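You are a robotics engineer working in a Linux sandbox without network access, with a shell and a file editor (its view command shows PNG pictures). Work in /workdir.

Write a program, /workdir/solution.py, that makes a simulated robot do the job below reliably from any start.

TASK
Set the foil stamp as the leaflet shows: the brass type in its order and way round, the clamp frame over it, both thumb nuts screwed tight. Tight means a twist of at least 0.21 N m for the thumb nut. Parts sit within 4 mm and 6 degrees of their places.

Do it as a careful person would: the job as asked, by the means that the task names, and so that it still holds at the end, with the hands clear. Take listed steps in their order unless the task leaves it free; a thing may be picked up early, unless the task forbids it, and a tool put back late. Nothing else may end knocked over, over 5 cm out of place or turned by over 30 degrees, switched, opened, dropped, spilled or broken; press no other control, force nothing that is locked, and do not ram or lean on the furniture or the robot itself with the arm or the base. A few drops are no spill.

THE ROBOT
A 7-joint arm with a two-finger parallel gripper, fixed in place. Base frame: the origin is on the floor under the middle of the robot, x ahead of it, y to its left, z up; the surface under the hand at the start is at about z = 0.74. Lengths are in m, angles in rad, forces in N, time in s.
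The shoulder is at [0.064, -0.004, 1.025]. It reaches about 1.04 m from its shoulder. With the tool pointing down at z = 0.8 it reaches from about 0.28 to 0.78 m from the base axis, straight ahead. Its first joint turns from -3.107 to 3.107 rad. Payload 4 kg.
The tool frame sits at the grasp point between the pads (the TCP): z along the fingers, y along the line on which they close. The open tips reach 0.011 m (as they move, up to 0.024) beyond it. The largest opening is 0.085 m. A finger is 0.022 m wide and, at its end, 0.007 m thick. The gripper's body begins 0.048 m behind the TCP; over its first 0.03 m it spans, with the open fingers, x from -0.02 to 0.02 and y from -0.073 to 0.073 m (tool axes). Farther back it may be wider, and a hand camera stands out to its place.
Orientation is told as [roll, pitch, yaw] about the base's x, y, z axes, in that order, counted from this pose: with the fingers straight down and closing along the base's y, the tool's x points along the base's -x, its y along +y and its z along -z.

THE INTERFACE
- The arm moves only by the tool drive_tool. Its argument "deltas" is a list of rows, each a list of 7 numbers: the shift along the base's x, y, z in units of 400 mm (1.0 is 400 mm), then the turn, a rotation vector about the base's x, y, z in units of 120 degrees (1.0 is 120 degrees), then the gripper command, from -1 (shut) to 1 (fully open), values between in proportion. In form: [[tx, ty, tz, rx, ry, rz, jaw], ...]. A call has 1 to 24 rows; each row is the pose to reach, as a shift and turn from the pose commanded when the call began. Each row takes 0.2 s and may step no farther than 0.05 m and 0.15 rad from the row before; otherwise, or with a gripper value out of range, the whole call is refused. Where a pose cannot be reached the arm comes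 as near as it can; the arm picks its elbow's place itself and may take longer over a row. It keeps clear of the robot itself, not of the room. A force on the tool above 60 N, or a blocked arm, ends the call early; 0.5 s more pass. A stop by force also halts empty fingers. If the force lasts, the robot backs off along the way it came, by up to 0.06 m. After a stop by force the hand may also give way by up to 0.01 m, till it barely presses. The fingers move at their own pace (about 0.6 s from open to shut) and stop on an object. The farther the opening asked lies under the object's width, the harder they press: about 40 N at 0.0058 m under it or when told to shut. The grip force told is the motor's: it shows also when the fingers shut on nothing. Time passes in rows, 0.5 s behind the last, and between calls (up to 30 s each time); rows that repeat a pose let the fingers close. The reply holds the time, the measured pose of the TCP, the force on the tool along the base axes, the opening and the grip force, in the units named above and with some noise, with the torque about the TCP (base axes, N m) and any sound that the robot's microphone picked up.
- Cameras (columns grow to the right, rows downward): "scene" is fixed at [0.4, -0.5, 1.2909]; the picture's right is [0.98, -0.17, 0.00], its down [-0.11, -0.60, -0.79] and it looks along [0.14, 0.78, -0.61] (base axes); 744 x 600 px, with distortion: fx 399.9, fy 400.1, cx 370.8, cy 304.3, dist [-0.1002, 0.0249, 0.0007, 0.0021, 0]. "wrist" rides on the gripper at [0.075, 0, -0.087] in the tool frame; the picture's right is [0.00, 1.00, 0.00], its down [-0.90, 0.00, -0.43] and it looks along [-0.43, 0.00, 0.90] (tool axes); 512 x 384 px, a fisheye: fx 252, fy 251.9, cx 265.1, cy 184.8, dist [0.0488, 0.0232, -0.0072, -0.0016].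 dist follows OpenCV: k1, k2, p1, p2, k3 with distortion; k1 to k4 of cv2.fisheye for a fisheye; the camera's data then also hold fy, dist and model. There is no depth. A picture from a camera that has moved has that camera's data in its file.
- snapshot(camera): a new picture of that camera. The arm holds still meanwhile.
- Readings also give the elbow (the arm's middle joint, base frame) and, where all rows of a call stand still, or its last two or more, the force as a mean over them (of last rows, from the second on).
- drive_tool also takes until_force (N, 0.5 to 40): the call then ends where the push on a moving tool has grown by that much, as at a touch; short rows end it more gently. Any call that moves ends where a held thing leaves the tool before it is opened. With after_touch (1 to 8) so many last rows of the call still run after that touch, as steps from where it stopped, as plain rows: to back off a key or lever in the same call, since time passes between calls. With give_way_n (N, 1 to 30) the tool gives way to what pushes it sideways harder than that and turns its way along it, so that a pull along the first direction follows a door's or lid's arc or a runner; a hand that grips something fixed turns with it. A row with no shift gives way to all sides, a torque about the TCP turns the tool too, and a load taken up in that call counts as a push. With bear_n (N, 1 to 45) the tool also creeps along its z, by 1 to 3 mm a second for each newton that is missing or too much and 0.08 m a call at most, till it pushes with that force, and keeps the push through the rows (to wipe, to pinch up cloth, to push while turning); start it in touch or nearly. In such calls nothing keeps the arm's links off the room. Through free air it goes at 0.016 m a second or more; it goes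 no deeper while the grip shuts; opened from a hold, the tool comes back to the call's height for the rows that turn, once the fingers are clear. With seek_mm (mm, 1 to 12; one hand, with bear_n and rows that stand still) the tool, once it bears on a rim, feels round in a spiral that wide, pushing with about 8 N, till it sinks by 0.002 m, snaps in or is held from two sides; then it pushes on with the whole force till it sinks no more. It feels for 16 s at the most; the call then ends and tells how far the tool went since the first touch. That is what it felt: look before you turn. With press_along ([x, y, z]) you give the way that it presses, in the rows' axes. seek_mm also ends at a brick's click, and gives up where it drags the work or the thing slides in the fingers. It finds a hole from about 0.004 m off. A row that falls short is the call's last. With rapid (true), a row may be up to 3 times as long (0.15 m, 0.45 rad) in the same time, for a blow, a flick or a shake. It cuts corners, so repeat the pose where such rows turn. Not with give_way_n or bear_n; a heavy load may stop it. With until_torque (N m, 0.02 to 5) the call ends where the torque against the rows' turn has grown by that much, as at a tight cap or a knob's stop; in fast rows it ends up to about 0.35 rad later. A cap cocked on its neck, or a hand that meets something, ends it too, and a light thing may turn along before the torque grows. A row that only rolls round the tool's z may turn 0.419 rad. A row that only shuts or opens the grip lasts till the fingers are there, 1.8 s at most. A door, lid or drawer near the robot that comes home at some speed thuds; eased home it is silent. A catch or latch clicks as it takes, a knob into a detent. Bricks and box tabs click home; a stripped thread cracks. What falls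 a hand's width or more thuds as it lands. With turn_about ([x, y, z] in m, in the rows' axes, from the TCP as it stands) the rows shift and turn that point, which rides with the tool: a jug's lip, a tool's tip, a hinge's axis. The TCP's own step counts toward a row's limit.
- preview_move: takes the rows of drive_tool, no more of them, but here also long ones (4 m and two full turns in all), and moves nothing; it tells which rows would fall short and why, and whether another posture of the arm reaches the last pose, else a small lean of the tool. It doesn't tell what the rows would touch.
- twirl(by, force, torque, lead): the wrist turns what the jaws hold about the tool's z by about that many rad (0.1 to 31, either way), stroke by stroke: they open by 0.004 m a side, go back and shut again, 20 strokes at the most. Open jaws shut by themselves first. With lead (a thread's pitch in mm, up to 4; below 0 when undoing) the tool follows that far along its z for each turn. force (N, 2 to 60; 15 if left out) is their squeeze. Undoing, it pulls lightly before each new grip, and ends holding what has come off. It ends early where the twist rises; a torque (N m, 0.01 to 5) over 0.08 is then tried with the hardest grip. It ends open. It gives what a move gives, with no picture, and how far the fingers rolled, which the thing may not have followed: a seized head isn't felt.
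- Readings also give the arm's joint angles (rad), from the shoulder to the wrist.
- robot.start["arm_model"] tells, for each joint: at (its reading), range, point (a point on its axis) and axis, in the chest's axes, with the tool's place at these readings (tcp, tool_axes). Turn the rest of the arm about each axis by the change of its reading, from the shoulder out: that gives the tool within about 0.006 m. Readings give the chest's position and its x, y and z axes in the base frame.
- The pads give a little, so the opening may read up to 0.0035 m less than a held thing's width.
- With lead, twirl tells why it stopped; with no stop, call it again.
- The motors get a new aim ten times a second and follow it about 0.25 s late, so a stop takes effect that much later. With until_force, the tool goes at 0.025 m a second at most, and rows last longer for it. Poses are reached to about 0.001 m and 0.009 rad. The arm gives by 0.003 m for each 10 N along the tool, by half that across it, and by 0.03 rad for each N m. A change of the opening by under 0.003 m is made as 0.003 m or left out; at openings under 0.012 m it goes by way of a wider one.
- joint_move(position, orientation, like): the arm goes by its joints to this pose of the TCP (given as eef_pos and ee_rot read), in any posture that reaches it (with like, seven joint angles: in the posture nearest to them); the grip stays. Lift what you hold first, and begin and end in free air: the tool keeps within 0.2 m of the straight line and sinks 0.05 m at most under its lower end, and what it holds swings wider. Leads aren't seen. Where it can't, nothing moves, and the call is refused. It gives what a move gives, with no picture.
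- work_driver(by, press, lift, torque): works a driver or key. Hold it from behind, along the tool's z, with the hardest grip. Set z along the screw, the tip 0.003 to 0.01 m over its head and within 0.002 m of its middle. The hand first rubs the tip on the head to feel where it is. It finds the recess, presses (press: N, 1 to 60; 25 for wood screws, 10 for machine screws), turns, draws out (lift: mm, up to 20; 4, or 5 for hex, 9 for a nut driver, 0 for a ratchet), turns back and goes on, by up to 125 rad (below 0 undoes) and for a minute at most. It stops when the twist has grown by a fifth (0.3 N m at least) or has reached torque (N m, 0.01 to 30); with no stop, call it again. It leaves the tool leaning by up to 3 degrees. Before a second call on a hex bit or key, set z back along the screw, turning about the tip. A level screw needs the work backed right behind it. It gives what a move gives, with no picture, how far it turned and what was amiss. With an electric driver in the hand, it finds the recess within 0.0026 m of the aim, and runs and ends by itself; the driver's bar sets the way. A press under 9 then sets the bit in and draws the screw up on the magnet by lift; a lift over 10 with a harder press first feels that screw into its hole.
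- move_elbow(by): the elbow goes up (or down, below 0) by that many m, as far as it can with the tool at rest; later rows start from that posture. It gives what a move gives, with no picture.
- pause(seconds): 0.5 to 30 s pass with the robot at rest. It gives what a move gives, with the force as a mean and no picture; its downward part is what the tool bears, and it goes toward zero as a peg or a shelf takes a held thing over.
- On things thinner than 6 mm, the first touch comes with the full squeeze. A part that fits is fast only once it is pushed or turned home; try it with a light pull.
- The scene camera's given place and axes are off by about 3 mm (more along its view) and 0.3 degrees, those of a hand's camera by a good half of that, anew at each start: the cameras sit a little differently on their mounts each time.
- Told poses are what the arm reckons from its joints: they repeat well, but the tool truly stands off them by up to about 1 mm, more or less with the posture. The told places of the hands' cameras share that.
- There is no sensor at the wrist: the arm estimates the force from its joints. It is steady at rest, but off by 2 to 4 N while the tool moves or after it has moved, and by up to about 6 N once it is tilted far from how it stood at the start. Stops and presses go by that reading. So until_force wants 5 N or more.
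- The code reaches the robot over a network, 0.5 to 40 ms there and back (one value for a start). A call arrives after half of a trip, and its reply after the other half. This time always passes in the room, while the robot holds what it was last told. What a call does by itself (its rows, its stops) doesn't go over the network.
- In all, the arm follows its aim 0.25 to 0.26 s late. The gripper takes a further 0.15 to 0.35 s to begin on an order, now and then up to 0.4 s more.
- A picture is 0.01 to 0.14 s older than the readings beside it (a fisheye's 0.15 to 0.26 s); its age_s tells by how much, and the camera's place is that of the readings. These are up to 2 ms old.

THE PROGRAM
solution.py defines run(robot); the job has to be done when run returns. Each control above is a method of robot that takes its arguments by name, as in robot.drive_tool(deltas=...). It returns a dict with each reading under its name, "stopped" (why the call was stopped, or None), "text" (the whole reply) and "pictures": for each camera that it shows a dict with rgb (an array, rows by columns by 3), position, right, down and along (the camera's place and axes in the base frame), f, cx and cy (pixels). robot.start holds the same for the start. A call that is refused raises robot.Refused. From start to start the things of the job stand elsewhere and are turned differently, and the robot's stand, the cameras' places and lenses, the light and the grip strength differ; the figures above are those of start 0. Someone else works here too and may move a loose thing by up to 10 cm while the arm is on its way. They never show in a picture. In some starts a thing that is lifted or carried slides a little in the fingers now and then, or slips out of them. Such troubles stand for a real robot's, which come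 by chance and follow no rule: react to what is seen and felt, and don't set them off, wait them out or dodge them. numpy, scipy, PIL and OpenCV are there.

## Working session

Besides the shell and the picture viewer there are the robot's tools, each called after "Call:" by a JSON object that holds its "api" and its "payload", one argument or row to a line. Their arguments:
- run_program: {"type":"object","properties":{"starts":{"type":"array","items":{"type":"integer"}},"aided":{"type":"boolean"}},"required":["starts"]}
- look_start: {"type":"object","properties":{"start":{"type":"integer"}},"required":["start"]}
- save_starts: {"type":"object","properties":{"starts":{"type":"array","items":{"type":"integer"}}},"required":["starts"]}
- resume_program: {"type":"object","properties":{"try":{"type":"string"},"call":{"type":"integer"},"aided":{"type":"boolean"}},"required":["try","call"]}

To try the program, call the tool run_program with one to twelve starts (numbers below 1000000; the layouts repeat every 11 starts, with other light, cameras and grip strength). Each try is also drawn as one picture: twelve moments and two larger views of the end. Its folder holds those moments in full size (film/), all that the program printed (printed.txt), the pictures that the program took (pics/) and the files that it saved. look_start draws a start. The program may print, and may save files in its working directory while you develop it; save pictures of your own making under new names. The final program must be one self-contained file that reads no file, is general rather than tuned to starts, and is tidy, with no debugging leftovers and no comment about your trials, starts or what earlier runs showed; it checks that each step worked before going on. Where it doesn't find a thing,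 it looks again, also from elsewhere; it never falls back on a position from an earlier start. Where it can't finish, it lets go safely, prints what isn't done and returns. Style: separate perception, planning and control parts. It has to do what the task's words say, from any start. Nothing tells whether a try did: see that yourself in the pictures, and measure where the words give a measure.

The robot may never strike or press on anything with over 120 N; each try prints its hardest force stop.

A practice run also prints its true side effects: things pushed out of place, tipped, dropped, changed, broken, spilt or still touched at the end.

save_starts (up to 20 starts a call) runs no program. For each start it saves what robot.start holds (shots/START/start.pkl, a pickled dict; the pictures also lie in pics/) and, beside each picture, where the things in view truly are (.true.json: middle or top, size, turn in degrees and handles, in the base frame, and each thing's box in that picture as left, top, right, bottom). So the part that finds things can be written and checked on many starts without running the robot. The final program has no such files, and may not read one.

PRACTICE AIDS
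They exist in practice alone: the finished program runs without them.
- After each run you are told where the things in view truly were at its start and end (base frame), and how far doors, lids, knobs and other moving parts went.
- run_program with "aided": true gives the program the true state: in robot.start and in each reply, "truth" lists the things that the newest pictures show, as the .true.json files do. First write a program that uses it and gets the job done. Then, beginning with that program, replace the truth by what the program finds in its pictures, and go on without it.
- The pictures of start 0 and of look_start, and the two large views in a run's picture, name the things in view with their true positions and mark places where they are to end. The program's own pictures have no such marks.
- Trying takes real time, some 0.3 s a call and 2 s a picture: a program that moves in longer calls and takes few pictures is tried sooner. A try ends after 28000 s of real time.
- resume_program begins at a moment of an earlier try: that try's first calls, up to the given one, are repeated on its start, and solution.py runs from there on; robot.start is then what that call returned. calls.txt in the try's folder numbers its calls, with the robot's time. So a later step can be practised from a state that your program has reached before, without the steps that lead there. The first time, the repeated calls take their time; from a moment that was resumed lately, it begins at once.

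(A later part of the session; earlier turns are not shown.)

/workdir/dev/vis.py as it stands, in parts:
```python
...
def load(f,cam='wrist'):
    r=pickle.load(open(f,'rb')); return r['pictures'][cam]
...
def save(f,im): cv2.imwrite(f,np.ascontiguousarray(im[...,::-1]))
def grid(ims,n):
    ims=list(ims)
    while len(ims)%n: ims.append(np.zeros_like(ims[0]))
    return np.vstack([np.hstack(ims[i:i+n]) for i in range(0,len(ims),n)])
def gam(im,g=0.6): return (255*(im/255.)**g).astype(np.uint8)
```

```bash
cd /workdir && cat dev/t1.py dev/off.py dev/vis.py dev/p1.py && cat src/glyphs.txt && ls runs runs/007_start7 | head -80
```

```text
import pickle
np.set_printoptions(suppress=True,precision=2,linewidth=170)
def st(r): return f"{r['eef_pos']} {r['ee_rot']} F{r['force']} T{r['wrist_torque']} gap {r['finger_gap']} {r['grasp_force']} t={r['time']} {r['stopped']}"
def run(robot):
    a=Arm(robot); k=a.kinematics; truth={}
    def snap(name):
        r=robot.snapshot(camera='wrist'); r['tool']=(a.pose.p,a.pose.R); r['gap']=a.gap; pickle.dump(r,open(name+'.pkl','wb'))
        for t in r['truth']: truth[t['name']]=t
        return r
    for t in robot.start['truth']: truth[t['name']]=t
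    nuts=[t for t in robot.start['truth'] if t['name']=='thumb nut']
    home=Pose([.5,0,1.0],turn(Z*np.pi/2)@TOOL_DOWN)
    a.reading=robot.joint_move(position=home.p.tolist(),orientation=[0,0,np.pi/2],like=k.posture(home).tolist()); print(k.posture(home),a.reading['joint angles'],a.reading['time'])
    snap('home')
    f=np.array(truth['clamp frame']['centre']); H=flat_pose([f[0]+.105,f[1],.748],-np.pi/2)
    edge=POCKET_LENGTH/2
    for L in WORD:
        t=truth[f'brass {L.lower()} type']; w=TYPE_WIDTH[L]
        P=flat_pose([*t['centre'][:2],t['foot_top_z'][0]],np.radians(t['yaw']))
        gs=[make_grasp(np.array([-max(0,.0122-w/2),0,.0075]),c,0,.024) for c in (Y,-Y)]
        g=max(gs,key=lambda g:k.ease(P@g.hold)); T=P@g.hold
        a.opening=g.opening; a.travel(T.shifted(Z*.04)); r=snap(L+'_hover')
        t=truth[f'brass {L.lower()} type']; P=flat_pose([*t['centre'][:2],t['foot_top_z'][0]],np.radians(t['yaw'])); T=P@g.hold
        a.travel(T.shifted(Z*.03)); a.line(T,until_force=8); print(L,'ease',round(k.ease(T),2),(a.pose.p-T.p)*1e3,k.posture(T),a.reading['joint angles'])
        a.set_opening(0); hold=P.inverse()@a.pose; hold=Pose([hold.p[0],0,hold.p[2]],g.hold.R)
        S=H@Pose([edge-w/2,0,POCKET_FLOOR]); gap=.0015 if L!='heart' else .0017
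        a.travel((S@Pose([-gap,0,.027])@hold),.03); snap(L+'_above')
        a.settle(S@Pose([-gap,0,.026])@hold,Z*.006-H.R[:,0]*.004); print('  settled',(S.local(a.pose(hold.inverse().p)))*1e3)
        a.shift(-Z*.019,until_force=6); print('  low',(S.local(a.pose(hold.inverse().p)))*1e3,a.reading['stopped']); snap(L+'_low')
        a.shift(-Z*.011,.002,until_force=6); e=S.local(a.pose(hold.inverse().p)); print('  down',e*1e3,st(a.reading))
        if e[2]>.002:
            a.drive([a.pose]*3,bear_n=6,seek_mm=2); print('  seek',S.local(a.pose(hold.inverse().p))*1e3,a.reading['text'])
        if L!='heart':
            a.shift(Z*.0015); a.shift(H.R[:,0]*.005,.001,until_force=5); print('  slid',S.local(a.pose(hold.inverse().p))*1e3,st(a.reading))
        a.set_opening(.032); a.shift(Z*.03); snap(L+'_done'); print('  ',truth[f'brass {L.lower()} type'])
        edge-=w
    P=flat_pose([f[0],f[1],.756],-np.pi/2); g=make_grasp(np.array([0,0,-.001]),Y,0,.048); T=P@g.hold
    a.opening=g.opening; a.travel(T.shifted(Z*.04)); snap('frame_hover'); a.line(T,until_force=8); a.set_opening(0); print('frame',st(a.reading))
    hold=P.inverse()@a.pose; hold=Pose([hold.p[0],0,hold.p[2]],g.hold.R)
    S=H@Pose([0,0,.012]); a.shift(Z*.035,.01); snap('frame_up'); print(truth['clamp frame']); a.travel(S@Pose([0,0,.03])@hold,.02); a.settle(S@Pose([0,0,.024])@hold,Z*.006-H.R[:,0]*.004); snap('frame_above'); print(truth['clamp frame'])
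    a.shift(-Z*.028,.003,until_force=8); print('  down',S.local(a.pose(hold.inverse().p))*1e3,st(a.reading)); a.set_opening(.056); a.shift(Z*.04); snap('frame_done'); print(truth['clamp frame'])
    for i,t in enumerate(nuts):
        P=flat_pose([*t['centre'][:2],t['foot_top_z'][0]],-np.pi/2); g=make_grasp(np.array([0,0,.003]),Y,0,.028); T=P@g.hold
        a.opening=g.opening; a.travel(T.shifted(Z*.04)); snap(f'nut{i}_hover'); a.line(T,until_force=8); a.set_opening(0); print('nut',st(a.reading))
        hold=P.inverse()@a.pose; hold=Pose([hold.p[0],0,hold.p[2]],g.hold.R)
        S=H@Pose([STUD_X*(1-2*i),0,STUD_TOP]); a.travel(S@Pose([0,0,.02])@hold,.03); snap(f'nut{i}_above'); a.settle(S@Pose([0,0,.005])@hold,Z*.006-H.R[:,0]*.004); snap(f'nut{i}_low')
        a.shift(-Z*.012,.002,until_force=5); print('  down',S.local(a.pose(hold.inverse().p))*1e3,st(a.reading)); snap(f'nut{i}_on')
        for n in range(5):
            a.reading=robot.twirl(by=12.,force=15,torque=.3,lead=1.25); print('  twirl',S.local(a.pose(hold.inverse().p))*1e3,a.reading['text'],list(a.reading)); r=snap(f'nut{i}_t{n}')
            print([ (t['centre'],t['foot_top_z'],t['yaw'],t['tilt']) for t in r['truth'] if t['name']=='thumb nut'])
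            if a.reading['stopped']: break
        a.opening=.04; a.shift(Z*.04)
    a.travel(home)
import pickle, numpy as np, cv2, time, os, glob
import sol
from sol import *
import vis
np.set_printoptions(suppress=True,precision=2,linewidth=170)
s_,c_=0.4303,0.9027
MOUNT=Pose([0.075,0.0001,-0.0876],np.array([[0,1,0],[-c_,0,-s_],[-s_,0,c_]]).T)
def pic(cam,f,opening=0.085):
    d=vis.load(f); told=Pose(d['position'],vis.axes(d).T)
    return cam.picture(d,told@MOUNT.inverse(),opening)
class T:
    def __init__(s,shape,pose): s.shape,s.pose=shape,pose
def overlay(p,shape,pose,half=50,zoom=2.5,at=None):
    c=p.project(pose(shape.centre) if at is None else at); o=np.round(c).astype(int)-half
    im=cv2.copyMakeBorder(p.rgb,400,400,400,400,0); o=np.clip(o,-390,600); im=im[o[1]+400:o[1]+400+2*half,o[0]+400:o[0]+400+2*half]
    im=vis.gam(np.clip(cv2.resize(im,None,fx=zoom,fy=zoom,interpolation=cv2.INTER_CUBIC),0,255),0.7).copy()
    m=match_edges(p,shape,pose,3)
    for q in ((p.project(m.points)-o+0.5)*zoom-0.5):
        x,y=int(round(q[0])),int(round(q[1]))
        if 0<=x<im.shape[1]-1 and 0<=y<im.shape[0]-1: im[y:y+2,x:x+2]=(255,0,0)
    return im
def load_run(s):
    d=f'/workdir/runs/006_start{s}'; tr=pickle.load(open(d+'/truth.pkl','rb')); cam=HandCamera()
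    ps=[pic(cam,f'{d}/h{i}.pkl') for i in range(6)]
    H=T(HOLDER,flat_pose([*tr['type holder']['centre'][:2],.748],-np.pi/2)); F=T(FRAME,flat_pose([*tr['clamp frame']['centre'][:2],.756],-np.pi/2))
    calibrate(cam,[H,F],ps,(12,8,5,3,2,2)); return d,tr,cam,H,F
RUNS=[0,2,3,4,5,6,7,9,10,30]
import numpy as np, cv2, pickle
def load(f,cam='wrist'):
    r=pickle.load(open(f,'rb')); return r['pictures'][cam]
def axes(c):
    M=np.array([c['right'],c['down'],c['along']],float); u,s,v=np.linalg.svd(M); return u@v
def project(c,P):
    X=(np.asarray(P,float)-c['position'])@axes(c).T
    k=c['dist']
    if c['model']=='fisheye':
        r=np.hypot(X[...,0],X[...,1])+1e-12; t=np.arctan2(r,X[...,2]); t2=t*t
        s=t*(1+t2*(k[0]+t2*(k[1]+t2*(k[2]+t2*k[3]))))/r
        x,y=X[...,0]*s,X[...,1]*s
    else:
        a,b=X[...,0]/X[...,2],X[...,1]/X[...,2]; r2=a*a+b*b; g=1+r2*(k[0]+r2*(k[1]+r2*k[4]))
        x=a*g+2*k[2]*a*b+k[3]*(r2+2*a*a); y=b*g+k[2]*(r2+2*b*b)+2*k[3]*a*b
    return np.stack([c['f']*x+c['cx'],c['fy']*y+c['cy']],-1)
def rect(c,o,u,v,hw,hh,res):
    a=np.arange(-hw,hw+1e-9,res); b=np.arange(hh,-hh-1e-9,-res)
    P=np.asarray(o)+a[None,:,None]*np.asarray(u)+b[:,None,None]*np.asarray(v)
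    uv=project(c,P).astype(np.float32)
    return cv2.remap(c['rgb'],uv[...,0],uv[...,1],cv2.INTER_CUBIC)
def save(f,im): cv2.imwrite(f,np.ascontiguousarray(im[...,::-1]))
def grid(ims,n):
    ims=list(ims)
    while len(ims)%n: ims.append(np.zeros_like(ims[0]))
    return np.vstack([np.hstack(ims[i:i+n]) for i in range(0,len(ims),n)])
def gam(im,g=0.6): return (255*(im/255.)**g).astype(np.uint8)
from off import *
from multiprocessing import Pool
st=pickle.load(open('shots/0/start.pkl','rb')); kin=Kinematics(st)
def f(s):
    d,tr,cam,H,F=load_run(s); o=f'{s} '
    mat=Thing('mat',MAT,flat_pose([*tr['type work board']['centre'][:2],.748],-np.pi/2))
    sc=Scene(mat,Thing('holder',HOLDER,H.pose),Thing('frame',FRAME,F.pose)); pl=Planner(kin,cam,sc)
    for k,t in tr.items():
        if not k.startswith(('brass','nut')): continue
        nm=k.split()[1] if ' ' in k else k
        if t['tilt']:
            vs=[pic(cam,f) for f in sorted(glob.glob(f'{d}/t_{nm}[0-9].pkl'))][:3]; p=np.array(t['centre'])
            th=fit_nut(vs,p,sc.ground(p)) if k.startswith('nut') else fit_type(vs,p,WORD,sc.ground(p))
        else:
            L='nut' if k.startswith('nut') else 'heart' if nm=='heart' else nm.upper()
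            th=Thing(L,TYPES.get(L,NUT),flat_pose([*t['centre'][:2],t['foot_top_z'][0]],np.radians(t['yaw'])))
        sc.loose.append(th)
    for th in sc.loose:
        t0=time.time(); g=pl.direct_grasp(th); vw=sum(pl.view(th.centre,r) is not None for r in (np.pi/2,np.pi,-np.pi/2))
        o+=f'{th.name}{"" if vw==3 else "(views %d)"%vw} '
        if g is None:
            for rep in range(2):
                r=pl.restaging(th)
                if r is None: o+='NOPLAN '; break
                g,rest=r; o+=f'[lean {np.degrees(lean_of(th.pose@g.hold)):.0f}->{np.degrees(lean_of(rest@g.hold)):.0f} w{g.width*1e3:.0f} m{pl.merit(g,th.pose,th):.2f} at {rest.p[:2]} tilt {np.degrees(rest.tilt):.0f}]'
                th.pose=rest
                if rest.tilt<.1: break
            o+=f' {time.time()-t0:.1f}s '
    return o
with Pool(2) as p: print('\n'.join(p.map(f,RUNS)))
GLYPHS = {
    "B": ("-6 -102 74 -102 74 101 0 101 -24 97 -47 83 -61 50 -58 26 -51 10 -69 -16 -73 -46 -62 -76 -40 -95",
          "-37 -40 -32 -22 -14 -13 39 -13 39 -66 -15 -66 -30 -58", "-25 46 -19 60 -4 66 39 66 39 23 -8 23 -21 31"),
    "A": ("104 -101 18 101 -18 101 -104 -101 -68 -101 -47 -55 47 -55 68 -101", "-32 -20 0 53 32 -20"),
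    "K": ("88 -101 88 101 53 101 53 12 -46 101 -92 98 -4 12 -92 -98 -52 -101 25 -12 53 -38 53 -101",),
    "E": ("67 -101 67 101 -66 101 -66 66 32 66 32 21 -46 21 -46 -15 32 -15 32 -67 -66 -67 -66 -101",),
    "R": ("-46 -101 11 -24 45 -24 45 -101 80 -101 80 101 -14 101 -39 95 -62 78 -76 43 -73 20 -60 -4 -33 -23 -85 -98",
          "-41 40 -36 53 -22 64 -8 66 45 66 45 11 -16 11 -35 23"),
    "Y": ("17 -101 17 -23 99 98 61 101 0 16 -61 101 -99 98 -17 -23 -17 -101",),
    "heart": ("0 -92 34 -54 85 -11 105 18 109 42 103 65 90 80 72 90 47 93 24 85 0 59 -24 85 -47 93 -72 90 -90 80 "
              "-103 65 -109 42 -105 18 -85 -11 -34 -54",),
}
runs:
002_start8
003_start8
004_start8
005_start19
006_start0
006_start1
006_start10
006_start2
006_start3
006_start30
006_start4
006_start5
006_start6
006_start7
006_start9
007_start7
008_start7
009_start7
010_start7
011_start7

runs/007_start7:
A_above.pkl
A_done.pkl
A_hover.pkl
A_low.pkl
B_above.pkl
B_done.pkl
B_hover.pkl
B_low.pkl
E_above.pkl
E_done.pkl
E_hover.pkl
E_low.pkl
K_above.pkl
K_done.pkl
K_hover.pkl
K_low.pkl
R_above.pkl
R_done.pkl
R_hover.pkl
R_low.pkl
Y_above.pkl
Y_done.pkl
Y_hover.pkl
Y_low.pkl
calls.txt
film
film.png
frame_above.pkl
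frame_done.pkl
frame_hover.pkl
frame_up.pkl
heart_above.pkl
heart_done.pkl
heart_hover.pkl
heart_low.pkl
home.pkl
nut0_above.pkl
nut0_hover.pkl
nut0_low.pkl
nut0_on.pkl
nut0_t0.pkl
nut0_t1.pkl
nut0_t2.pkl
nut0_t3.pkl
nut1_above.pkl
nut1_hover.pkl
nut1_low.pkl
nut1_on.pkl
nut1_t0.pkl
nut1_t1.pkl
nut1_t2.pkl
nut1_t3.pkl
pics
printed.txt
solution.py
```

```bash
cd /workdir && cat dev/f1.py dev/f4.py dev/t2.py; cat runs/007_start7/printed.txt | head -120; cat shots/0/pics/*scene.true.json 2>/dev/null | head -c 3000; ls shots/0 shots/0/pics
```

```text
from off import *
from multiprocessing import Pool
def f(s):
    d=f'/workdir/runs/006_start{s}'; tr=pickle.load(open(d+'/truth.pkl','rb')); cam=HandCamera()
    ps=[pic(cam,f'{d}/{n}.pkl') for n in ('sc0','sc1','sa1','sa2','sa3')]; o=f'{s} '
    for fn,n in ((find_mat,'type work board'),(find_holder,'type holder'),(find_frame,'clamp frame')):
        t=time.time(); m=fn(ps)
        if m is None: o+='None | '; continue
        o+=f"{(m.pose.p[:2]-tr[n]['centre'][:2])*1e3} {np.degrees(m.pose.yaw):.1f} sup {edge_support(m.shape,m.pose,ps,blur=3 if fn is find_mat else 1.5):.2f} {time.time()-t:.1f}s "
        if fn is find_holder: o+=f'red {stripe_redness(m.pose,ps):.2f}/{stripe_redness(m.pose.stepped(HALF_TURN),ps):.2f} dark {frame_darkness(m.pose,ps):.2f}'
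        if fn is find_frame: o+=f'dark {frame_darkness(m.pose,ps):.2f} z {m.pose.p[2]:.4f}'
        o+=' | '
    return o
print(os.cpu_count())
with Pool(4) as p: print('\n'.join(p.map(f,RUNS)))
from off import *
from multiprocessing import Pool
def f(s):
    d,tr,cam,H,F=load_run(s); o=f'{s} '; ims=[]
    for k,t in tr.items():
        if not k.startswith(('brass','nut')): continue
        nm=k.split()[1] if ' ' in k else k
        vs=[pic(cam,f) for f in sorted(glob.glob(f'{d}/t_{nm}[0-9].pkl'))][:3]; p=np.array(t['centre'])+[.003,-.002,0]; p[2]=.76
        vs=best_views(vs,p); t0=time.time()
        th=fit_nut(vs,p) if k.startswith('nut') else fit_type(vs,p,WORD,t['foot_top_z'][0])
        po,sh=th.pose,th.shape; c=po(sh.centre+(0 if k.startswith('nut') else Z*.0013))
        e=(c-t['centre'])*1e3; bad=(not th.sure) or t['tilt'] or abs(e).max()>1.8 or abs(np.degrees(po.tilt)-t['tilt'])>3 or th.name.lower() not in nm
        o+=(f"{nm}->{th.name} {th.sure} e[{e[0]:.1f} {e[1]:.1f} {e[2]:.1f}] t{np.degrees(po.tilt):.0f}/{t['tilt']} {time.time()-t0:.1f}s | " if bad else f'{norm(e):.1f} ')
        if bad: ims+=[overlay(v,sh,po,40,2.5) for v in vs]
    return o,ims
with Pool(2) as p: r=p.map(f,RUNS)
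print('\n'.join(a for a,b in r)); vis.save('/tmp/a1.png',vis.grid(sum((b for a,b in r),[])[:35],7))
def run(robot):
    a=Arm.__new__(Arm); a.robot=robot; a.reading=robot.start; a.opening=.04
    def yaw():
        r=robot.snapshot(camera='wrist'); return [t['yaw'] for t in r['truth'] if t['name']=='thumb nut'][-1]
    def roll(x,**k): a.drive([a.pose.stepped(np.array([0,0,0,0,0,x]))],**k); return a.reading['wrist_torque'][2]
    a.shift(-Z*.003); a.set_opening(0)
    for rep in range(4):
        out=[(roll(.07),yaw()) for i in range(36 if rep==0 else 22)]
        print('tighten',' '.join(f'{y:.0f}:{t:.2f}' for t,y in out))
        a.set_opening(.04); roll(.1); a.set_opening(0)
        out=[(roll(-.07),yaw()) for i in range(22)]
        print('undo',' '.join(f'{y:.0f}:{t:.2f}' for t,y in out))
[ 0.    0.35  0.    1.58  0.    1.21 -1.57] [0.024, 0.353, 0.038, 1.576, -0.014, 1.213, -1.548] 11.7
B ease 0.59 [-0.12 -0.19 -0.5 ] [ 0.53  1.08  0.    0.94 -0.    1.12  1.4 ] [0.316, 1.159, -0.611, 0.923, 0.599, 1.208, 1.114]
  settled [-1.66 -0.04 25.5 ]
  low [-1.76 -0.04  6.9 ] None
  down [-2.26 -0.24  0.2 ] [0.6418, 0.0342, 0.7876] [-0.001, 0.0, -1.576] F[1.3, 0.8, -0.7] T[-0.01, 0.18, 0.19] gap 0.024 39.5 t=38.8 stopped in row 6: the force on the tool changed by as much as was asked; the commanded pose now lies on the row's line, as far along as the tool got
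  slid [-0.16 -0.74  1.3 ] [0.6413, 0.0321, 0.7887] [-0.001, 0.0, -1.576] F[1.9, 3.7, -2.4] T[-0.38, 0.17, 0.11] gap 0.024 39.7 t=41.5 stopped in row 6: the force on the tool changed by as much as was asked; the commanded pose now lies on the row's line, as far along as the tool got
   {'name': 'brass b type', 'centre': [0.642, 0.03, 0.768], 'size': [0.02, 0.033, 0.024], 'yaw': -90.0, 'tilt': 0, 'foot_top_z': [0.756, 0.78]}
A ease 0.26 [0.  0.1 0. ] [-0.11  1.22  0.    0.61  0.    1.31 -0.29] [-0.154, 1.229, -0.15, 0.606, 0.145, 1.311, -0.335]
  settled [-1.63  0.19 25.7 ]
  low [-0.93 -0.41  7.  ] None
  down [-1.13 -0.01 -0.1 ] [0.6419, 0.0533, 0.7872] [-0.003, 0.0, 1.571] F[-0.5, 0.4, 1.1] T[-0.09, -0.18, 0.2] gap 0.024 39.8 t=61.0 stopped in row 6: the force on the tool changed by as much as was asked; the commanded pose now lies on the row's line, as far along as the tool got
  slid [ 0.21 -0.04  1.7 ] [0.6418, 0.0518, 0.789] [-0.005, -0.005, 1.572] F[1.5, 2.0, -3.0] T[-0.17, 0.12, 0.17] gap 0.024 39.8 t=63.8 stopped in row 6: the force on the tool changed by as much as was asked; the commanded pose now lies on the row's line, as far along as the tool got
   {'name': 'brass a type', 'centre': [0.642, 0.053, 0.768], 'size': [0.026, 0.033, 0.024], 'yaw': -90.0, 'tilt': 0, 'foot_top_z': [0.756, 0.78]}
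K ease 0.57 [-0.52  0.61  0.3 ] [-0.44  1.1   0.    0.92  0.    1.12  1.2 ] [-0.606, 1.147, -0.461, 0.906, 0.45, 1.171, 0.984]
  settled [-1.75 -0.1  26.2 ]
  low [-1.75 -0.3   6.9 ] None
  down [-1.78  0.1   0.1 ] [0.6421, 0.0784, 0.787] [0.0, 0.003, -1.571] F[2.3, 0.9, 1.3] T[-0.16, 0.3, 0.35] gap 0.024 39.8 t=87.0 stopped in row 6: the force on the tool changed by as much as was asked; the commanded pose now lies on the row's line, as far along as the tool got
  slid [-0.26 -0.5   1.6 ] [0.6415, 0.0767, 0.7885] [0.0, 0.009, -1.569] F[0.1, 4.1, -1.2] T[0.02, 0.15, 0.21] gap 0.024 40.0 t=89.3 None
   {'name': 'brass k type', 'centre': [0.642, 0.076, 0.768], 'size': [0.022, 0.033, 0.024], 'yaw': -90.0, 'tilt': 0, 'foot_top_z': [0.756, 0.78]}
E ease 0.49 [0.02 0.3  0.2 ] [0.56 0.83 0.   1.53 0.   0.79 0.16] [0.339, 0.869, -0.377, 1.515, 0.396, 0.834, -0.141]
  settled [-1.65 -0.07 25.91]
  low [-1.65  0.13  6.71] None
  down [-1.85  0.13  0.31] [0.6421, 0.1015, 0.7873] [-0.001, 0.003, 1.569] F[1.1, 1.3, 0.6] T[-0.25, 0.12, 0.15] gap 0.024 39.5 t=109.1 stopped in row 6: the force on the tool changed by as much as was asked; the commanded pose now lies on the row's line, as far along as the tool got
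  slid [ 0.5  -0.14  1.69] [0.6418, 0.099, 0.7887] [-0.002, -0.002, 1.571] F[1.2, 4.7, -0.2] T[-0.09, 0.11, 0.12] gap 0.024 39.9 t=111.3 None
   {'name': 'brass e type', 'centre': [0.642, 0.097, 0.768], 'size': [0.018, 0.033, 0.024], 'yaw': -90.0, 'tilt': 0, 'foot_top_z': [0.756, 0.78]}
R ease 0.61 [0.05 0.3  0.2 ] [-0.32  0.92  0.    1.31 -0.    0.91 -1.01] [-0.262, 0.916, 0.115, 1.316, -0.115, 0.915, -0.925]
  settled [-1.46 -0.25 25.81]
  low [-1.56 -0.35  6.91] None
  down [-1.69 -0.02  0.  ] [0.6421, 0.1192, 0.7869] [-0.004, -0.002, -1.569] F[0.3, 3.1, -0.4] T[-0.56, -0.04, 0.16] gap 0.024 39.9 t=133.5 stopped in row 6: the force on the tool changed by as much as was asked; the commanded pose now lies on the row's line, as far along as the tool got
  slid [-0.04 -0.42  1.3 ] [0.6417, 0.1174, 0.7882] [-0.004, 0.003, -1.569] F[1.3, 7.1, -2.2] T[-0.25, 0.19, 0.15] gap 0.024 39.8 t=136.0 None
   {'name': 'brass r type', 'centre': [0.642, 0.116, 0.768], 'size': [0.021, 0.033, 0.024], 'yaw': -90.0, 'tilt': 0, 'foot_top_z': [0.756, 0.78]}
Y ease 0.19 [ 0.29 -0.21  0.  ] [ 0.61  1.25  0.    0.54 -0.    1.35 -0.04] [0.545, 1.271, -0.302, 0.531, 0.291, 1.361, -0.126]
  settled [-1.1   0.04 25.7 ]
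  low [-1.3   0.71  6.7 ] None
  down [-1.66  0.14  0.3 ] [0.6422, 0.14, 0.7871] [0.002, 0.005, 1.573] F[0.0, -0.7, -1.8] T[0.09, 0.02, 0.28] gap 0.024 40.0 t=158.9 stopped in row 6: the force on the tool changed by as much as was asked; the commanded pose now lies on the row's line, as far along as the tool got
  slid [-0.46  0.34  1.5 ] [0.6424, 0.1388, 0.7883] [0.002, 0.005, 1.572] F[-0.3, 2.1, -1.5] T[-0.17, -0.11, 0.29] gap 0.024 39.6 t=161.3 stopped in row 5: the force on the tool changed by as much as was asked; the commanded pose now lies on the row's line, as far along as the tool got
   {'name': 'brass y type', 'centre': [0.643, 0.139, 0.768], 'size': [0.024, 0.033, 0.024], 'yaw': -90.0, 'tilt': 0, 'foot_top_z': [0.756, 0.78]}
heart ease 0.02 [-0.3 -0.5 -0.7] [ 0.41  1.33  0.    0.37 -0.    1.45 -0.27] [0.382, 1.333, -0.195, 0.367, 0.197, 1.447, -0.311]
  settled [-0.74 -0.11 26.  ]
  low [-0.94  0.49  6.7 ] None
  down [-0.94  0.19  0.1 ] [0.6421, 0.1639, 0.7857] [0.003, 0.002, -1.569] F[0.4, 1.0, 1.0] T[-0.15, 0.09, 0.2] gap 0.024 39.5 t=185.2 stopped in row 6: the force on the tool changed by as much as was asked; the commanded pose now lies on the row's line, as far along as the tool got
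   {'name': 'brass heart type', 'centre': [0.642, 0.164, 0.768], 'size': [0.027, 0.033, 0.024], 'yaw': -90.0, 'tilt': 0, 'foot_top_z': [0.756, 0.78]}
frame [0.5372, 0.1009, 0.7751] [-0.002, 0.002, -1.571] F[0.5, 1.3, 1.3] T[-0.22, -0.03, 0.19] gap 0.048 40.1 t=193.3 None
{'name': 'clamp frame', 'centre': [0.538, 0.099, 0.794], 'size': [0.272, 0.048, 0.005], 'yaw': -90.0, 'tilt': 0, 'foot_top_z': [0.791, 0.797]}
{'name': 'clamp frame', 'centre': [0.642, 0.1, 0.787], 'size': [0.272, 0.048, 0.005], 'yaw': -90.0, 'tilt': 0, 'foot_top_z': [0.784, 0.79]}
  down [-0.2   0.38  3.1 ] [0.6423, 0.1011, 0.7822] [0.004, 0.0, -1.57] F[0.6, -1.4, 0.2] T[0.19, 0.1, 0.14] gap 0.048 39.3 t=201.2 stopped in row 10: the force on the tool changed by as much as was asked; the commanded pose now lies on the row's line, as far along as the tool got
{'name': 'clamp frame', 'centre': [0.643, 0.1, 0.764], 'size': [0.272, 0.048, 0.005], 'yaw': -90.0, 'tilt': 0, 'foot_top_z': [0.761, 0.766]}
nut [0.5494, -0.0687, 0.7741] [-0.003, 0.003, -1.569] F[0.6, 1.6, 0.5] T[-0.18, -0.01, 0.19] gap 0.0281 39.7 t=209.5 None
  down [ 0.58 -0.05 -4.7 ] [0.6419, -0.0201, 0.7994] [0.002, -0.007, -1.578] F[0.2, 1.9, -0.5] T[-0.34, -0.1, 0.16] gap 0.0281 39.6 t=218.1 stopped in row 6: the force on the tool changed by as much as was asked; the commanded pose now lies on the row's line, as far along as the tool got
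  twirl [-0.33 -0.47 -6.1 ] time: 266.3
eef_pos: [0.6417, -0.0197, 0.798]
ee_rot: [0.005, 0.007, 2.136]
force: [-0.3, 1.3, 0.2]
mean force: [-0.23, 1.46, 0.21]
wrist_torque: [-0.27, -0.14, 0.13]
finger_gap: 0.0415
grasp_force: 0.0
joint angles: [0.08, 0.89, 0.213, 1.311, -0.192, 0.962, -0.84]
elbow: [0.3871, 0.021, 1.2881]
chest position: [0.0001, -0.0001, 1.0249]
chest axes: [[1.0, 0.0, 0.0], [0.0, 1.0, 0.0], [0.0, 0.0, 1.0]]
fingers rolled: 12.008
strokes: 5 ['stopped', 'text', 'time', 'eef_pos', 'ee_rot', 'force', 'mean force', 'wrist_torque', 'finger_gap', 'grasp_force', 'joint angles', 'elbow', 'chest position', 'chest axes', 'fingers rolled', 'strokes', 'truth', 'pictures']
[([0.642, -0.02, 0.777], [0.771, 0.784], -177.0, 0), ([0.482, -0.203, 0.754], [0.748, 0.76], 89.0, 0)]
  twirl [ 0.46 -0.13 -7.09] time: 324.7
eef_pos: [0.6423, -0.02, 0.797]
ee_rot: [0.023, 0.004, 2.702]
force: [0.3, 1.4, -0.5]
mean force: [0.26, 1.35, -0.51]
wrist_torque: [-0.24, -0.13, 0.16]
finger_gap: 0.042
grasp_force: 0.1
joint angles: [0.023, 0.894, 0.093, 1.297, -0.061, 0.962, -0.368]
elbow: [0.388, 0.002, 1.2882]
chest position: [0.0001, -0.0001, 1.0249]
chest axes: [[1.0, 0.0, 0.0], [0.0, 1.0, 0.0], [0.0, 0.0, 1.0]]
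fingers rolled: 12.008
strokes: 6 ['stopped', 'text', 'time', 'eef_pos', 'ee_rot', 'force', 'mean force', 'wrist_torque', 'finger_gap', 'grasp_force', 'joint angles', 'elbow', 'chest position', 'chest axes', 'fingers rolled', 'strokes', 'truth', 'pictures']
[([0.642, -0.02, 0.775], [0.769, 0.781], -144.0, 0), ([0.482, -0.203, 0.754], [0.748, 0.76], 89.0, 0)]
  twirl [ 0.16 -0.61 -9.8 ] time: 374.0
eef_pos: [0.6412, -0.02, 0.7943]
ee_rot: [-0.007, 0.005, 0.126]
force: [-0.3, 1.0, -0.8]
mean force: [-0.18, 0.96, -0.68]
wrist_torque: [-0.09, -0.21, 0.16]
finger_gap: 0.0415
grasp_force: 0.1
joint angles: [0.319, 0.979, 0.707, 1.319, -0.649, 1.079, -2.543]
elbow: [0.3961, 0.1041, 1.256]
chest position: [0.0001, -0.0001, 1.0249]
chest axes: [[1.0, 0.0, 0.0], [0.0, 1.0, 0.0], [0.0, 0.0, 1.0]]
fingers rolled: 12.008
strokes: 5 ['stopped', 'text', 'time', 'eef_pos', 'ee_rot', 'force', 'mean force', 'wrist_torque', 'finger_gap', 'grasp_force', 'joint angles', 'elbow', 'chest position', 'chest axes', 'fingers rolled', 'strokes', 'truth', 'pictures']
[([0.642, -0.02, 0.773], [0.766, 0.779], -109.0, 0), ([0.482, -0.203, 0.754], [0.748, 0.76], 89.0, 0)]
  twirl [ 0.68 -0.32 -9.8 ] time: 400.1
eef_pos: [0.642, -0.0208, 0.7943]
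ee_rot: [0.009, 0.002, 2.016]
force: [-1.7, -0.3, -0.1]
mean force: [-1.7, -0.12, -0.23]
wrist_torque: [0.05, -0.4, 0.11]
finger_gap: 0.042
grasp_force: 0.0
joint angles: [0.099, 0.904, 0.26, 1.302, -0.241, 0.974, -0.923]
elbow: [0.3911, 0.027, 1.2841]
chest position: [0.0001, -0.0001, 1.0249]
chest axes: [[1.0, 0.0, 0.0], [0.0, 1.0, 0.0], [0.0, 0.0, 1.0]]
fingers rolled: 2.042
strokes: 3
stopped: the twist at the wrist rose to the torque asked for ['stopped', 'text', 'time', 'eef_pos', 'ee_rot', 'force', 'mean force', 'wrist_torque', 'finger_gap', 'grasp_force', 'joint angles', 'elbow', 'chest position', 'chest axes', 'fingers rolled', 'strokes', 'truth', 'pictures']
[([0.642, -0.02, 0.772], [0.766, 0.779], 130.0, 0), ([0.482, -0.203, 0.754], [0.748, 0.76], 89.0, 0)]
nut [0.4828, -0.2029, 0.7738] [-0.002, -0.002, -1.567] F[-1.4, 0.1, 0.5] T[0.03, -0.33, 0.03] gap 0.0281 39.8 t=411.0 None
  down [ 0.35 -0.45 -4.5 ] [0.6416, 0.2198, 0.7993] [-0.002, -0.002, -1.569] F[1.5, 0.1, 1.1] T[-0.03, 0.14, 0.13] gap 0.0281 40.0 t=424.5 stopped in row 7: the force on the tool changed by as much as was asked; the commanded pose now lies on the row's line, as far along as the tool got
  twirl [ 0.73 -0.04 -6.5 ] time: 473.1
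eef_pos: [0.642, 0.2193, 0.7973]
ee_rot: [0.002, 0.004, 2.131]
force: [0.2, 1.1, -0.3]
mean force: [0.19, 1.09, -0.39]
wrist_torque: [-0.19, -0.16, 0.12]
finger_gap: 0.0415
grasp_force: 0.0
{"time_s": 0.0, "things": [{"name": "brass heart type", "centre": [0.732, 0.223, 0.76], "size": [0.027, 0.033, 0.024], "yaw": 112.0, "tilt": 0, "foot_top_z": [0.748, 0.772], "box": [444, 278, 462, 294]}, {"name": "brass y type", "centre": [0.698, 0.332, 0.76], "size": [0.024, 0.033, 0.024], "yaw": 139.0, "tilt": 0, "foot_top_z": [0.748, 0.772], "box": [419, 257, 433, 271]}, {"name": "brass r type", "centre": [0.675, -0.265, 0.756], "size": [0.021, 0.033, 0.024], "yaw": -169.0, "tilt": 18, "foot_top_z": [0.74, 0.772], "box": [516, 472, 545, 501]}, {"name": "brass e type", "centre": [0.49, 0.326, 0.76], "size": [0.018, 0.033, 0.024], "yaw": -152.0, "tilt": 0, "foot_top_z": [0.748, 0.772], "box": [339, 266, 353, 281]}, {"name": "brass k type", "centre": [0.733, -0.236, 0.76], "size": [0.022, 0.033, 0.024], "yaw": 148.0, "tilt": 0, "foot_top_z": [0.748, 0.772], "box": [548, 446, 568, 475]}, {"name": "brass a type", "centre": [0.745, 0.157, 0.76], "size": [0.026, 0.033, 0.024], "yaw": -6.0, "tilt": 0, "foot_top_z": [0.748, 0.772], "box": [461, 294, 477, 311]}, {"name": "brass b type", "centre": [0.587, 0.478, 0.752], "size": [0.02, 0.033, 0.024], "yaw": -92.0, "tilt": 0, "foot_top_z": [0.74, 0.764], "box": [366, 238, 379, 249]}, {"name": "clamp frame", "centre": [0.537, 0.1, 0.758], "size": [0.272, 0.048, 0.005], "yaw": -90.0, "tilt": 0, "foot_top_z": [0.756, 0.761], "box": [361, 290, 412, 382]}, {"name": "thumb nut", "centre": [0.547, -0.245, 0.754], "size": [0.028, 0.028, 0.012], "yaw": -69.0, "tilt": 0, "foot_top_z": [0.748, 0.76], "box": [430, 479, 451, 501]}, {"name": "thumb nut", "centre":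 [0.335, -0.109, 0.746], "size": [0.028, 0.028, 0.012], "yaw": 108.0, "tilt": 0, "foot_top_z": [0.74, 0.752], "box": [276, 425, 294, 444]}]}shots/0:
pics
start.pkl

shots/0/pics:
000_scene.json
000_scene.png
000_scene.true.json
000_wrist.json
000_wrist.png
000_wrist.true.json
```

```bash
cd /workdir && cat > /tmp/v.py <<'E'
import vis, numpy as np
d='runs/007_start7/'
vis.save('/tmp/a1.png',vis.grid([vis.gam(vis.load(d+n+'.pkl')['rgb'],.8) for n in ('K_hover','K_above','K_done','frame_hover','frame_above','nut0_above')],3))
E
./py /tmp/v.py; cat py
```

```text
#!/bin/bash
PYTHONPATH=$PYTHONPATH:/workdir/dev:/workdir exec python3 "$@"
```

View /tmp/a1.png

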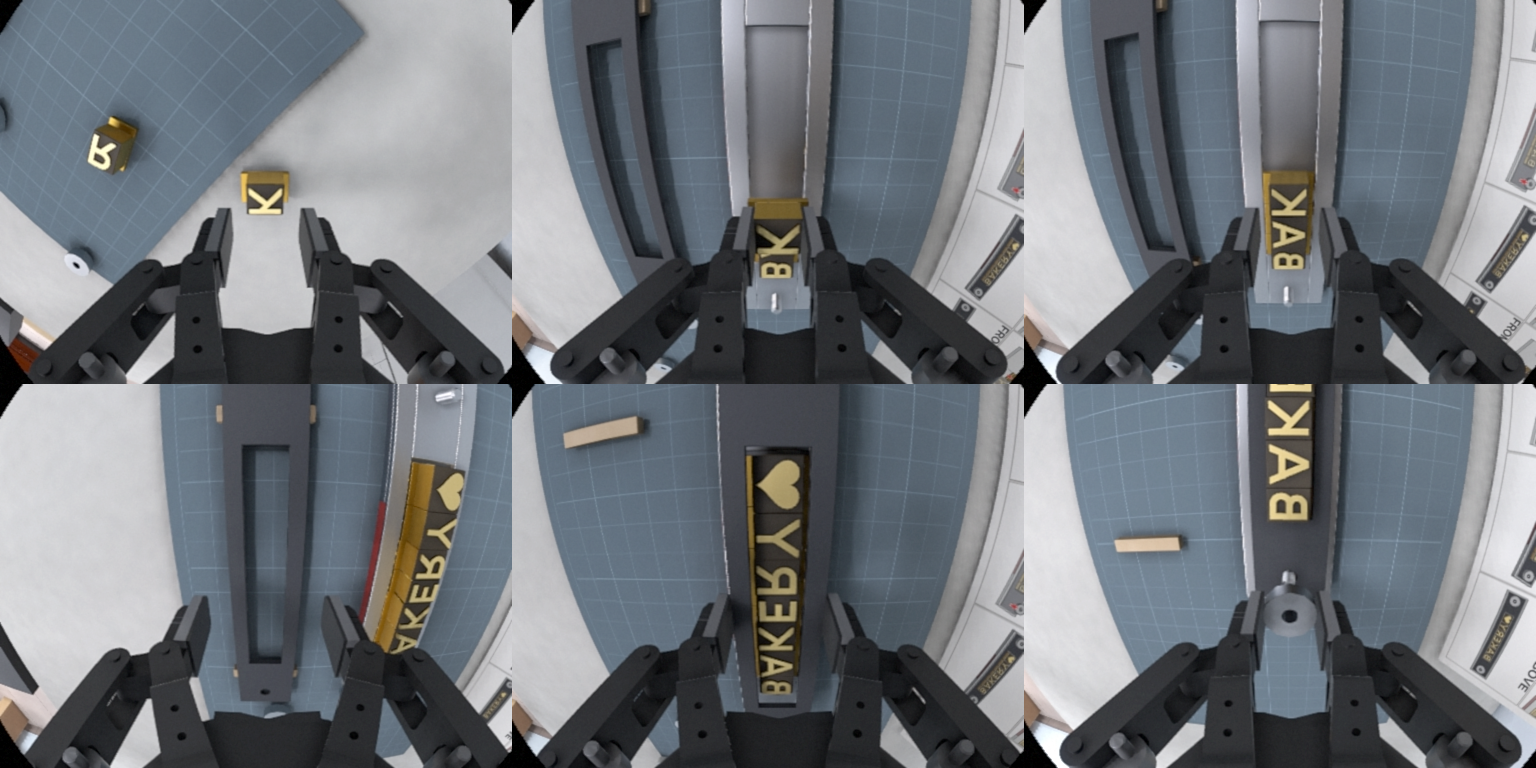

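```bash
cd /workdir && tail -60 runs/006_start7/solution.py | cut -c1-260; ./py dev/f1.py
```

```text
    return np.array(target)-al*dist-R@CAM,R
TAU=2*np.pi
def az(p): return np.arctan2(p[1],p[0]-0.06)
def split(R):
    z=R[:,2]; ax=np.cross([0,0,-1.],z); s=np.linalg.norm(ax); lean=ax/max(s,1e-9)*np.arctan2(s,-z[2])
    Y=Rot.from_rotvec(-lean).as_matrix()@R@R0; return lean,np.arctan2(Y[1,0],Y[0,0])
def join(lean,yaw): return Rot.from_rotvec(lean).as_matrix()@Rot.from_euler('z',yaw).as_matrix()@R0
def swing(a,p,R,**kw):
    p=np.array(p,float); l0,y0=split(a.R); l1,y1=split(R); q7=a.last['joint angles'][6]
    f0=(y0-az(a.p))%TAU; f0+=TAU*round((q7+np.pi-f0)/TAU); f1=(y1-az(p))%TAU
    Y0=f0+az(a.p); Y1=f1+az(p); p0=a.p.copy()
    n=int(max(1,np.ceil(np.linalg.norm(p-p0)/.04),np.ceil((abs(Y1-Y0)+np.linalg.norm(l1-l0))/.14)))
    i=0
    while i<n:
        m=min(n-i,20); rows=[]
        for j in range(i+1,i+m+1):
            t=j/n; pp=p0+(p-p0)*t; RR=join(l0+(l1-l0)*t,Y0+(Y1-Y0)*t)
            rows.append([float(x) for x in (*((pp-a.p)/.4),*(Rot.from_matrix(RR@a.R.T).as_rotvec()/np.radians(120)),a.jaw)])
        a.last=a.r.drive_tool(deltas=rows,**kw); a.p,a.R=pp,RR; i+=m
        if a.last['stopped'] or np.linalg.norm(a.last['eef_pos']-a.p)>.004:
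            print('SHORT'); a.sync(); break
    return a.last
def J(w): return float(np.clip(w/0.0425-1,-1,1))
def st(r): return f"{r['eef_pos']} {r['ee_rot']} F{r['force']} T{r['wrist_torque']} gap {r['finger_gap']} {r['grasp_force']} t={r['time']} {r['stopped']}"
def run(robot):
    a=Arm(robot); k=Kin(robot.start); truth={}
    def upd(r):
        n=0
        for t in r['truth']:
            nm=t['name']
            if nm=='thumb nut':
                c=[m for m in ('nut0','nut1') if m in truth and np.linalg.norm(np.array(truth[m]['centre'])-t['centre'])<0.02]
                nm=c[0] if c else ('nut0' if 'nut0' not in truth else 'nut1')
            truth[nm]=t
    upd(robot.start)
    def go(p,R,name=None):
        up=max(a.p[2],p[2],0.83)
        a.move([a.p[0],a.p[1],up]); swing(a,[p[0],p[1],up],R); r=a.move(p,R,hold=1)
        if np.linalg.norm(np.array(r['eef_pos'])-p)>0.003: print('short',name,np.round(p,3),r['eef_pos'],r['joint angles']); a.sync()
        if name: upd(a.snap(name))
    for i,y in enumerate((0.36,0.12,-0.12,-0.36)):
        go([0.52,y,0.98],R_of([0,0,np.pi/2])@Rot.from_euler('y',0.2).as_matrix(),f'sa{i}')
    for i,y in enumerate((-0.3,0.0,0.3)):
        go([0.58,y,0.98],R_of([0,0,np.pi]),f'sb{i}')
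    for i,y in enumerate((0.36,0.12,-0.12,-0.36)):
        go([0.52,y,0.98],R_of([0,0,-np.pi/2])@Rot.from_euler('y',0.2).as_matrix(),f'sc{i}')
    f=np.array(truth['clamp frame']['centre']); h=f+[0.105,0,0]
    n=0
    for yaw,pitch,off in ((-np.pi/2,0,[0,0.06,0]),(-np.pi/2,0.3,[-0.05,-0.04,0]),(np.pi,0,[-0.04,0,0]),(np.pi/2,0.3,[-0.05,0.04,0]),(np.pi/2,0,[0,-0.06,0]),(0.6,-0.4,[-0.04,0,0])):
        go(*look(h+off,yaw,pitch,0.16),f'h{n}'); n+=1
    for nm in list(truth):
        if not nm.startswith(('brass','nut')): continue
        t=truth[nm]; c=np.array(t['centre'])+[0,0,0.006]; A=az(c); s=nm.split()[1] if ' ' in nm else nm
        r=np.hypot(c[0]-.06,c[1]); lean=max(0,(r-0.70)/0.3)
        views=[(1.57,0.2),(3.14,0.0)]+([(4.7,0),(1.2,-0.4)] if t['tilt'] else [])
        for i,(ph,pitch) in enumerate(views):
            R=Rot.from_rotvec(lean*np.array([np.sin(A),-np.cos(A),0])).as_matrix()@Rot.from_euler('z',A+ph).as_matrix()@R_of([0,pitch,0])
            go(c-R@np.array([-0.43,0,0.903])*0.14-R@CAM,R,f't_{s}{i}')
    print({n:(t['centre'],t['yaw']) for n,t in truth.items() if 'leaflet' in n or 'board' in n})
    pickle.dump(truth,open('truth.pkl','wb'))
2
0 [0.33 0.04] -90.2 sup 0.94 1.0s  | [0.15 0.05] -90.6 sup 0.81 3.9s red 0.29/-0.00 dark -0.29 | [0.08 0.27] 89.6 sup 0.79 4.6s dark 0.47 z 0.7560 | 
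2 [0.23 0.49] -90.0 sup 0.98 1.0s  | [-0.2   0.62] -90.1 sup 0.94 3.6s red 0.36/0.00 dark -0.24 | [-0.34  0.46] 89.9 sup 0.93 4.1s dark 0.47 z 0.7564 | 
3 [-0.9   1.48] -89.9 sup 0.96 0.8s  | [-2.    1.23] -89.8 sup 0.91 2.7s red 0.28/-0.00 dark -0.25 | [-1.03  1.07] 90.1 sup 0.91 4.5s dark 0.48 z 0.7545 | 
4 [0.4  2.51] -89.9 sup 0.89 0.9s  | [-2.18  1.41] -89.9 sup 0.90 3.6s red 0.30/-0.00 dark -0.24 | [-0.33  1.11] 90.1 sup 0.84 2.7s dark 0.48 z 0.7503 | 
5 [0.61 3.34] -89.9 sup 0.89 0.9s  | [-0.24 -2.58] -90.0 sup 0.91 3.3s red 0.38/0.01 dark -0.27 | [ 0.52 -2.57] 90.0 sup 0.81 3.9s dark 0.44 z 0.7537 | 
6 [ 0.15 -0.27] -90.0 sup 0.94 1.2s  | [-0.89 -0.77] -90.0 sup 0.90 3.8s red 0.52/-0.00 dark -0.24 | [ 0.44 -0.46] 90.0 sup 0.82 4.3s dark 0.52 z 0.7536 | 
7 [ 0.32 -0.23] -89.8 sup 0.90 1.2s  | [-1.78  1.12] -89.4 sup 0.86 3.8s red 0.32/-0.00 dark -0.27 | [-0.06  0.46] 90.5 sup 0.88 4.6s dark 0.48 z 0.7531 | 
9 [ 1.05 -0.07] -89.7 sup 0.93 1.0s  | [2.72 2.02] -89.4 sup 0.78 4.2s red 0.57/0.00 dark -0.33 | [0.58 0.49] 90.3 sup 0.73 4.0s dark 0.52 z 0.7612 | 
10 [-1.76  0.26] -90.2 sup 0.86 1.1s  | [-5.23 -0.9 ] -90.1 sup 0.75 2.9s red 0.54/-0.00 dark -0.29 | [-0.79  0.5 ] 89.0 sup 0.63 2.0s dark 0.50 z 0.7518 | 
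30 [-0.66 -2.91] -90.3 sup 0.94 1.0s  | [-1.77 -2.48] -90.3 sup 0.87 2.1s red 0.35/-0.00 dark -0.28 | [-1.09 -2.15] 89.5 sup 0.73 2.3s dark 0.46 z 0.7549 | 
```

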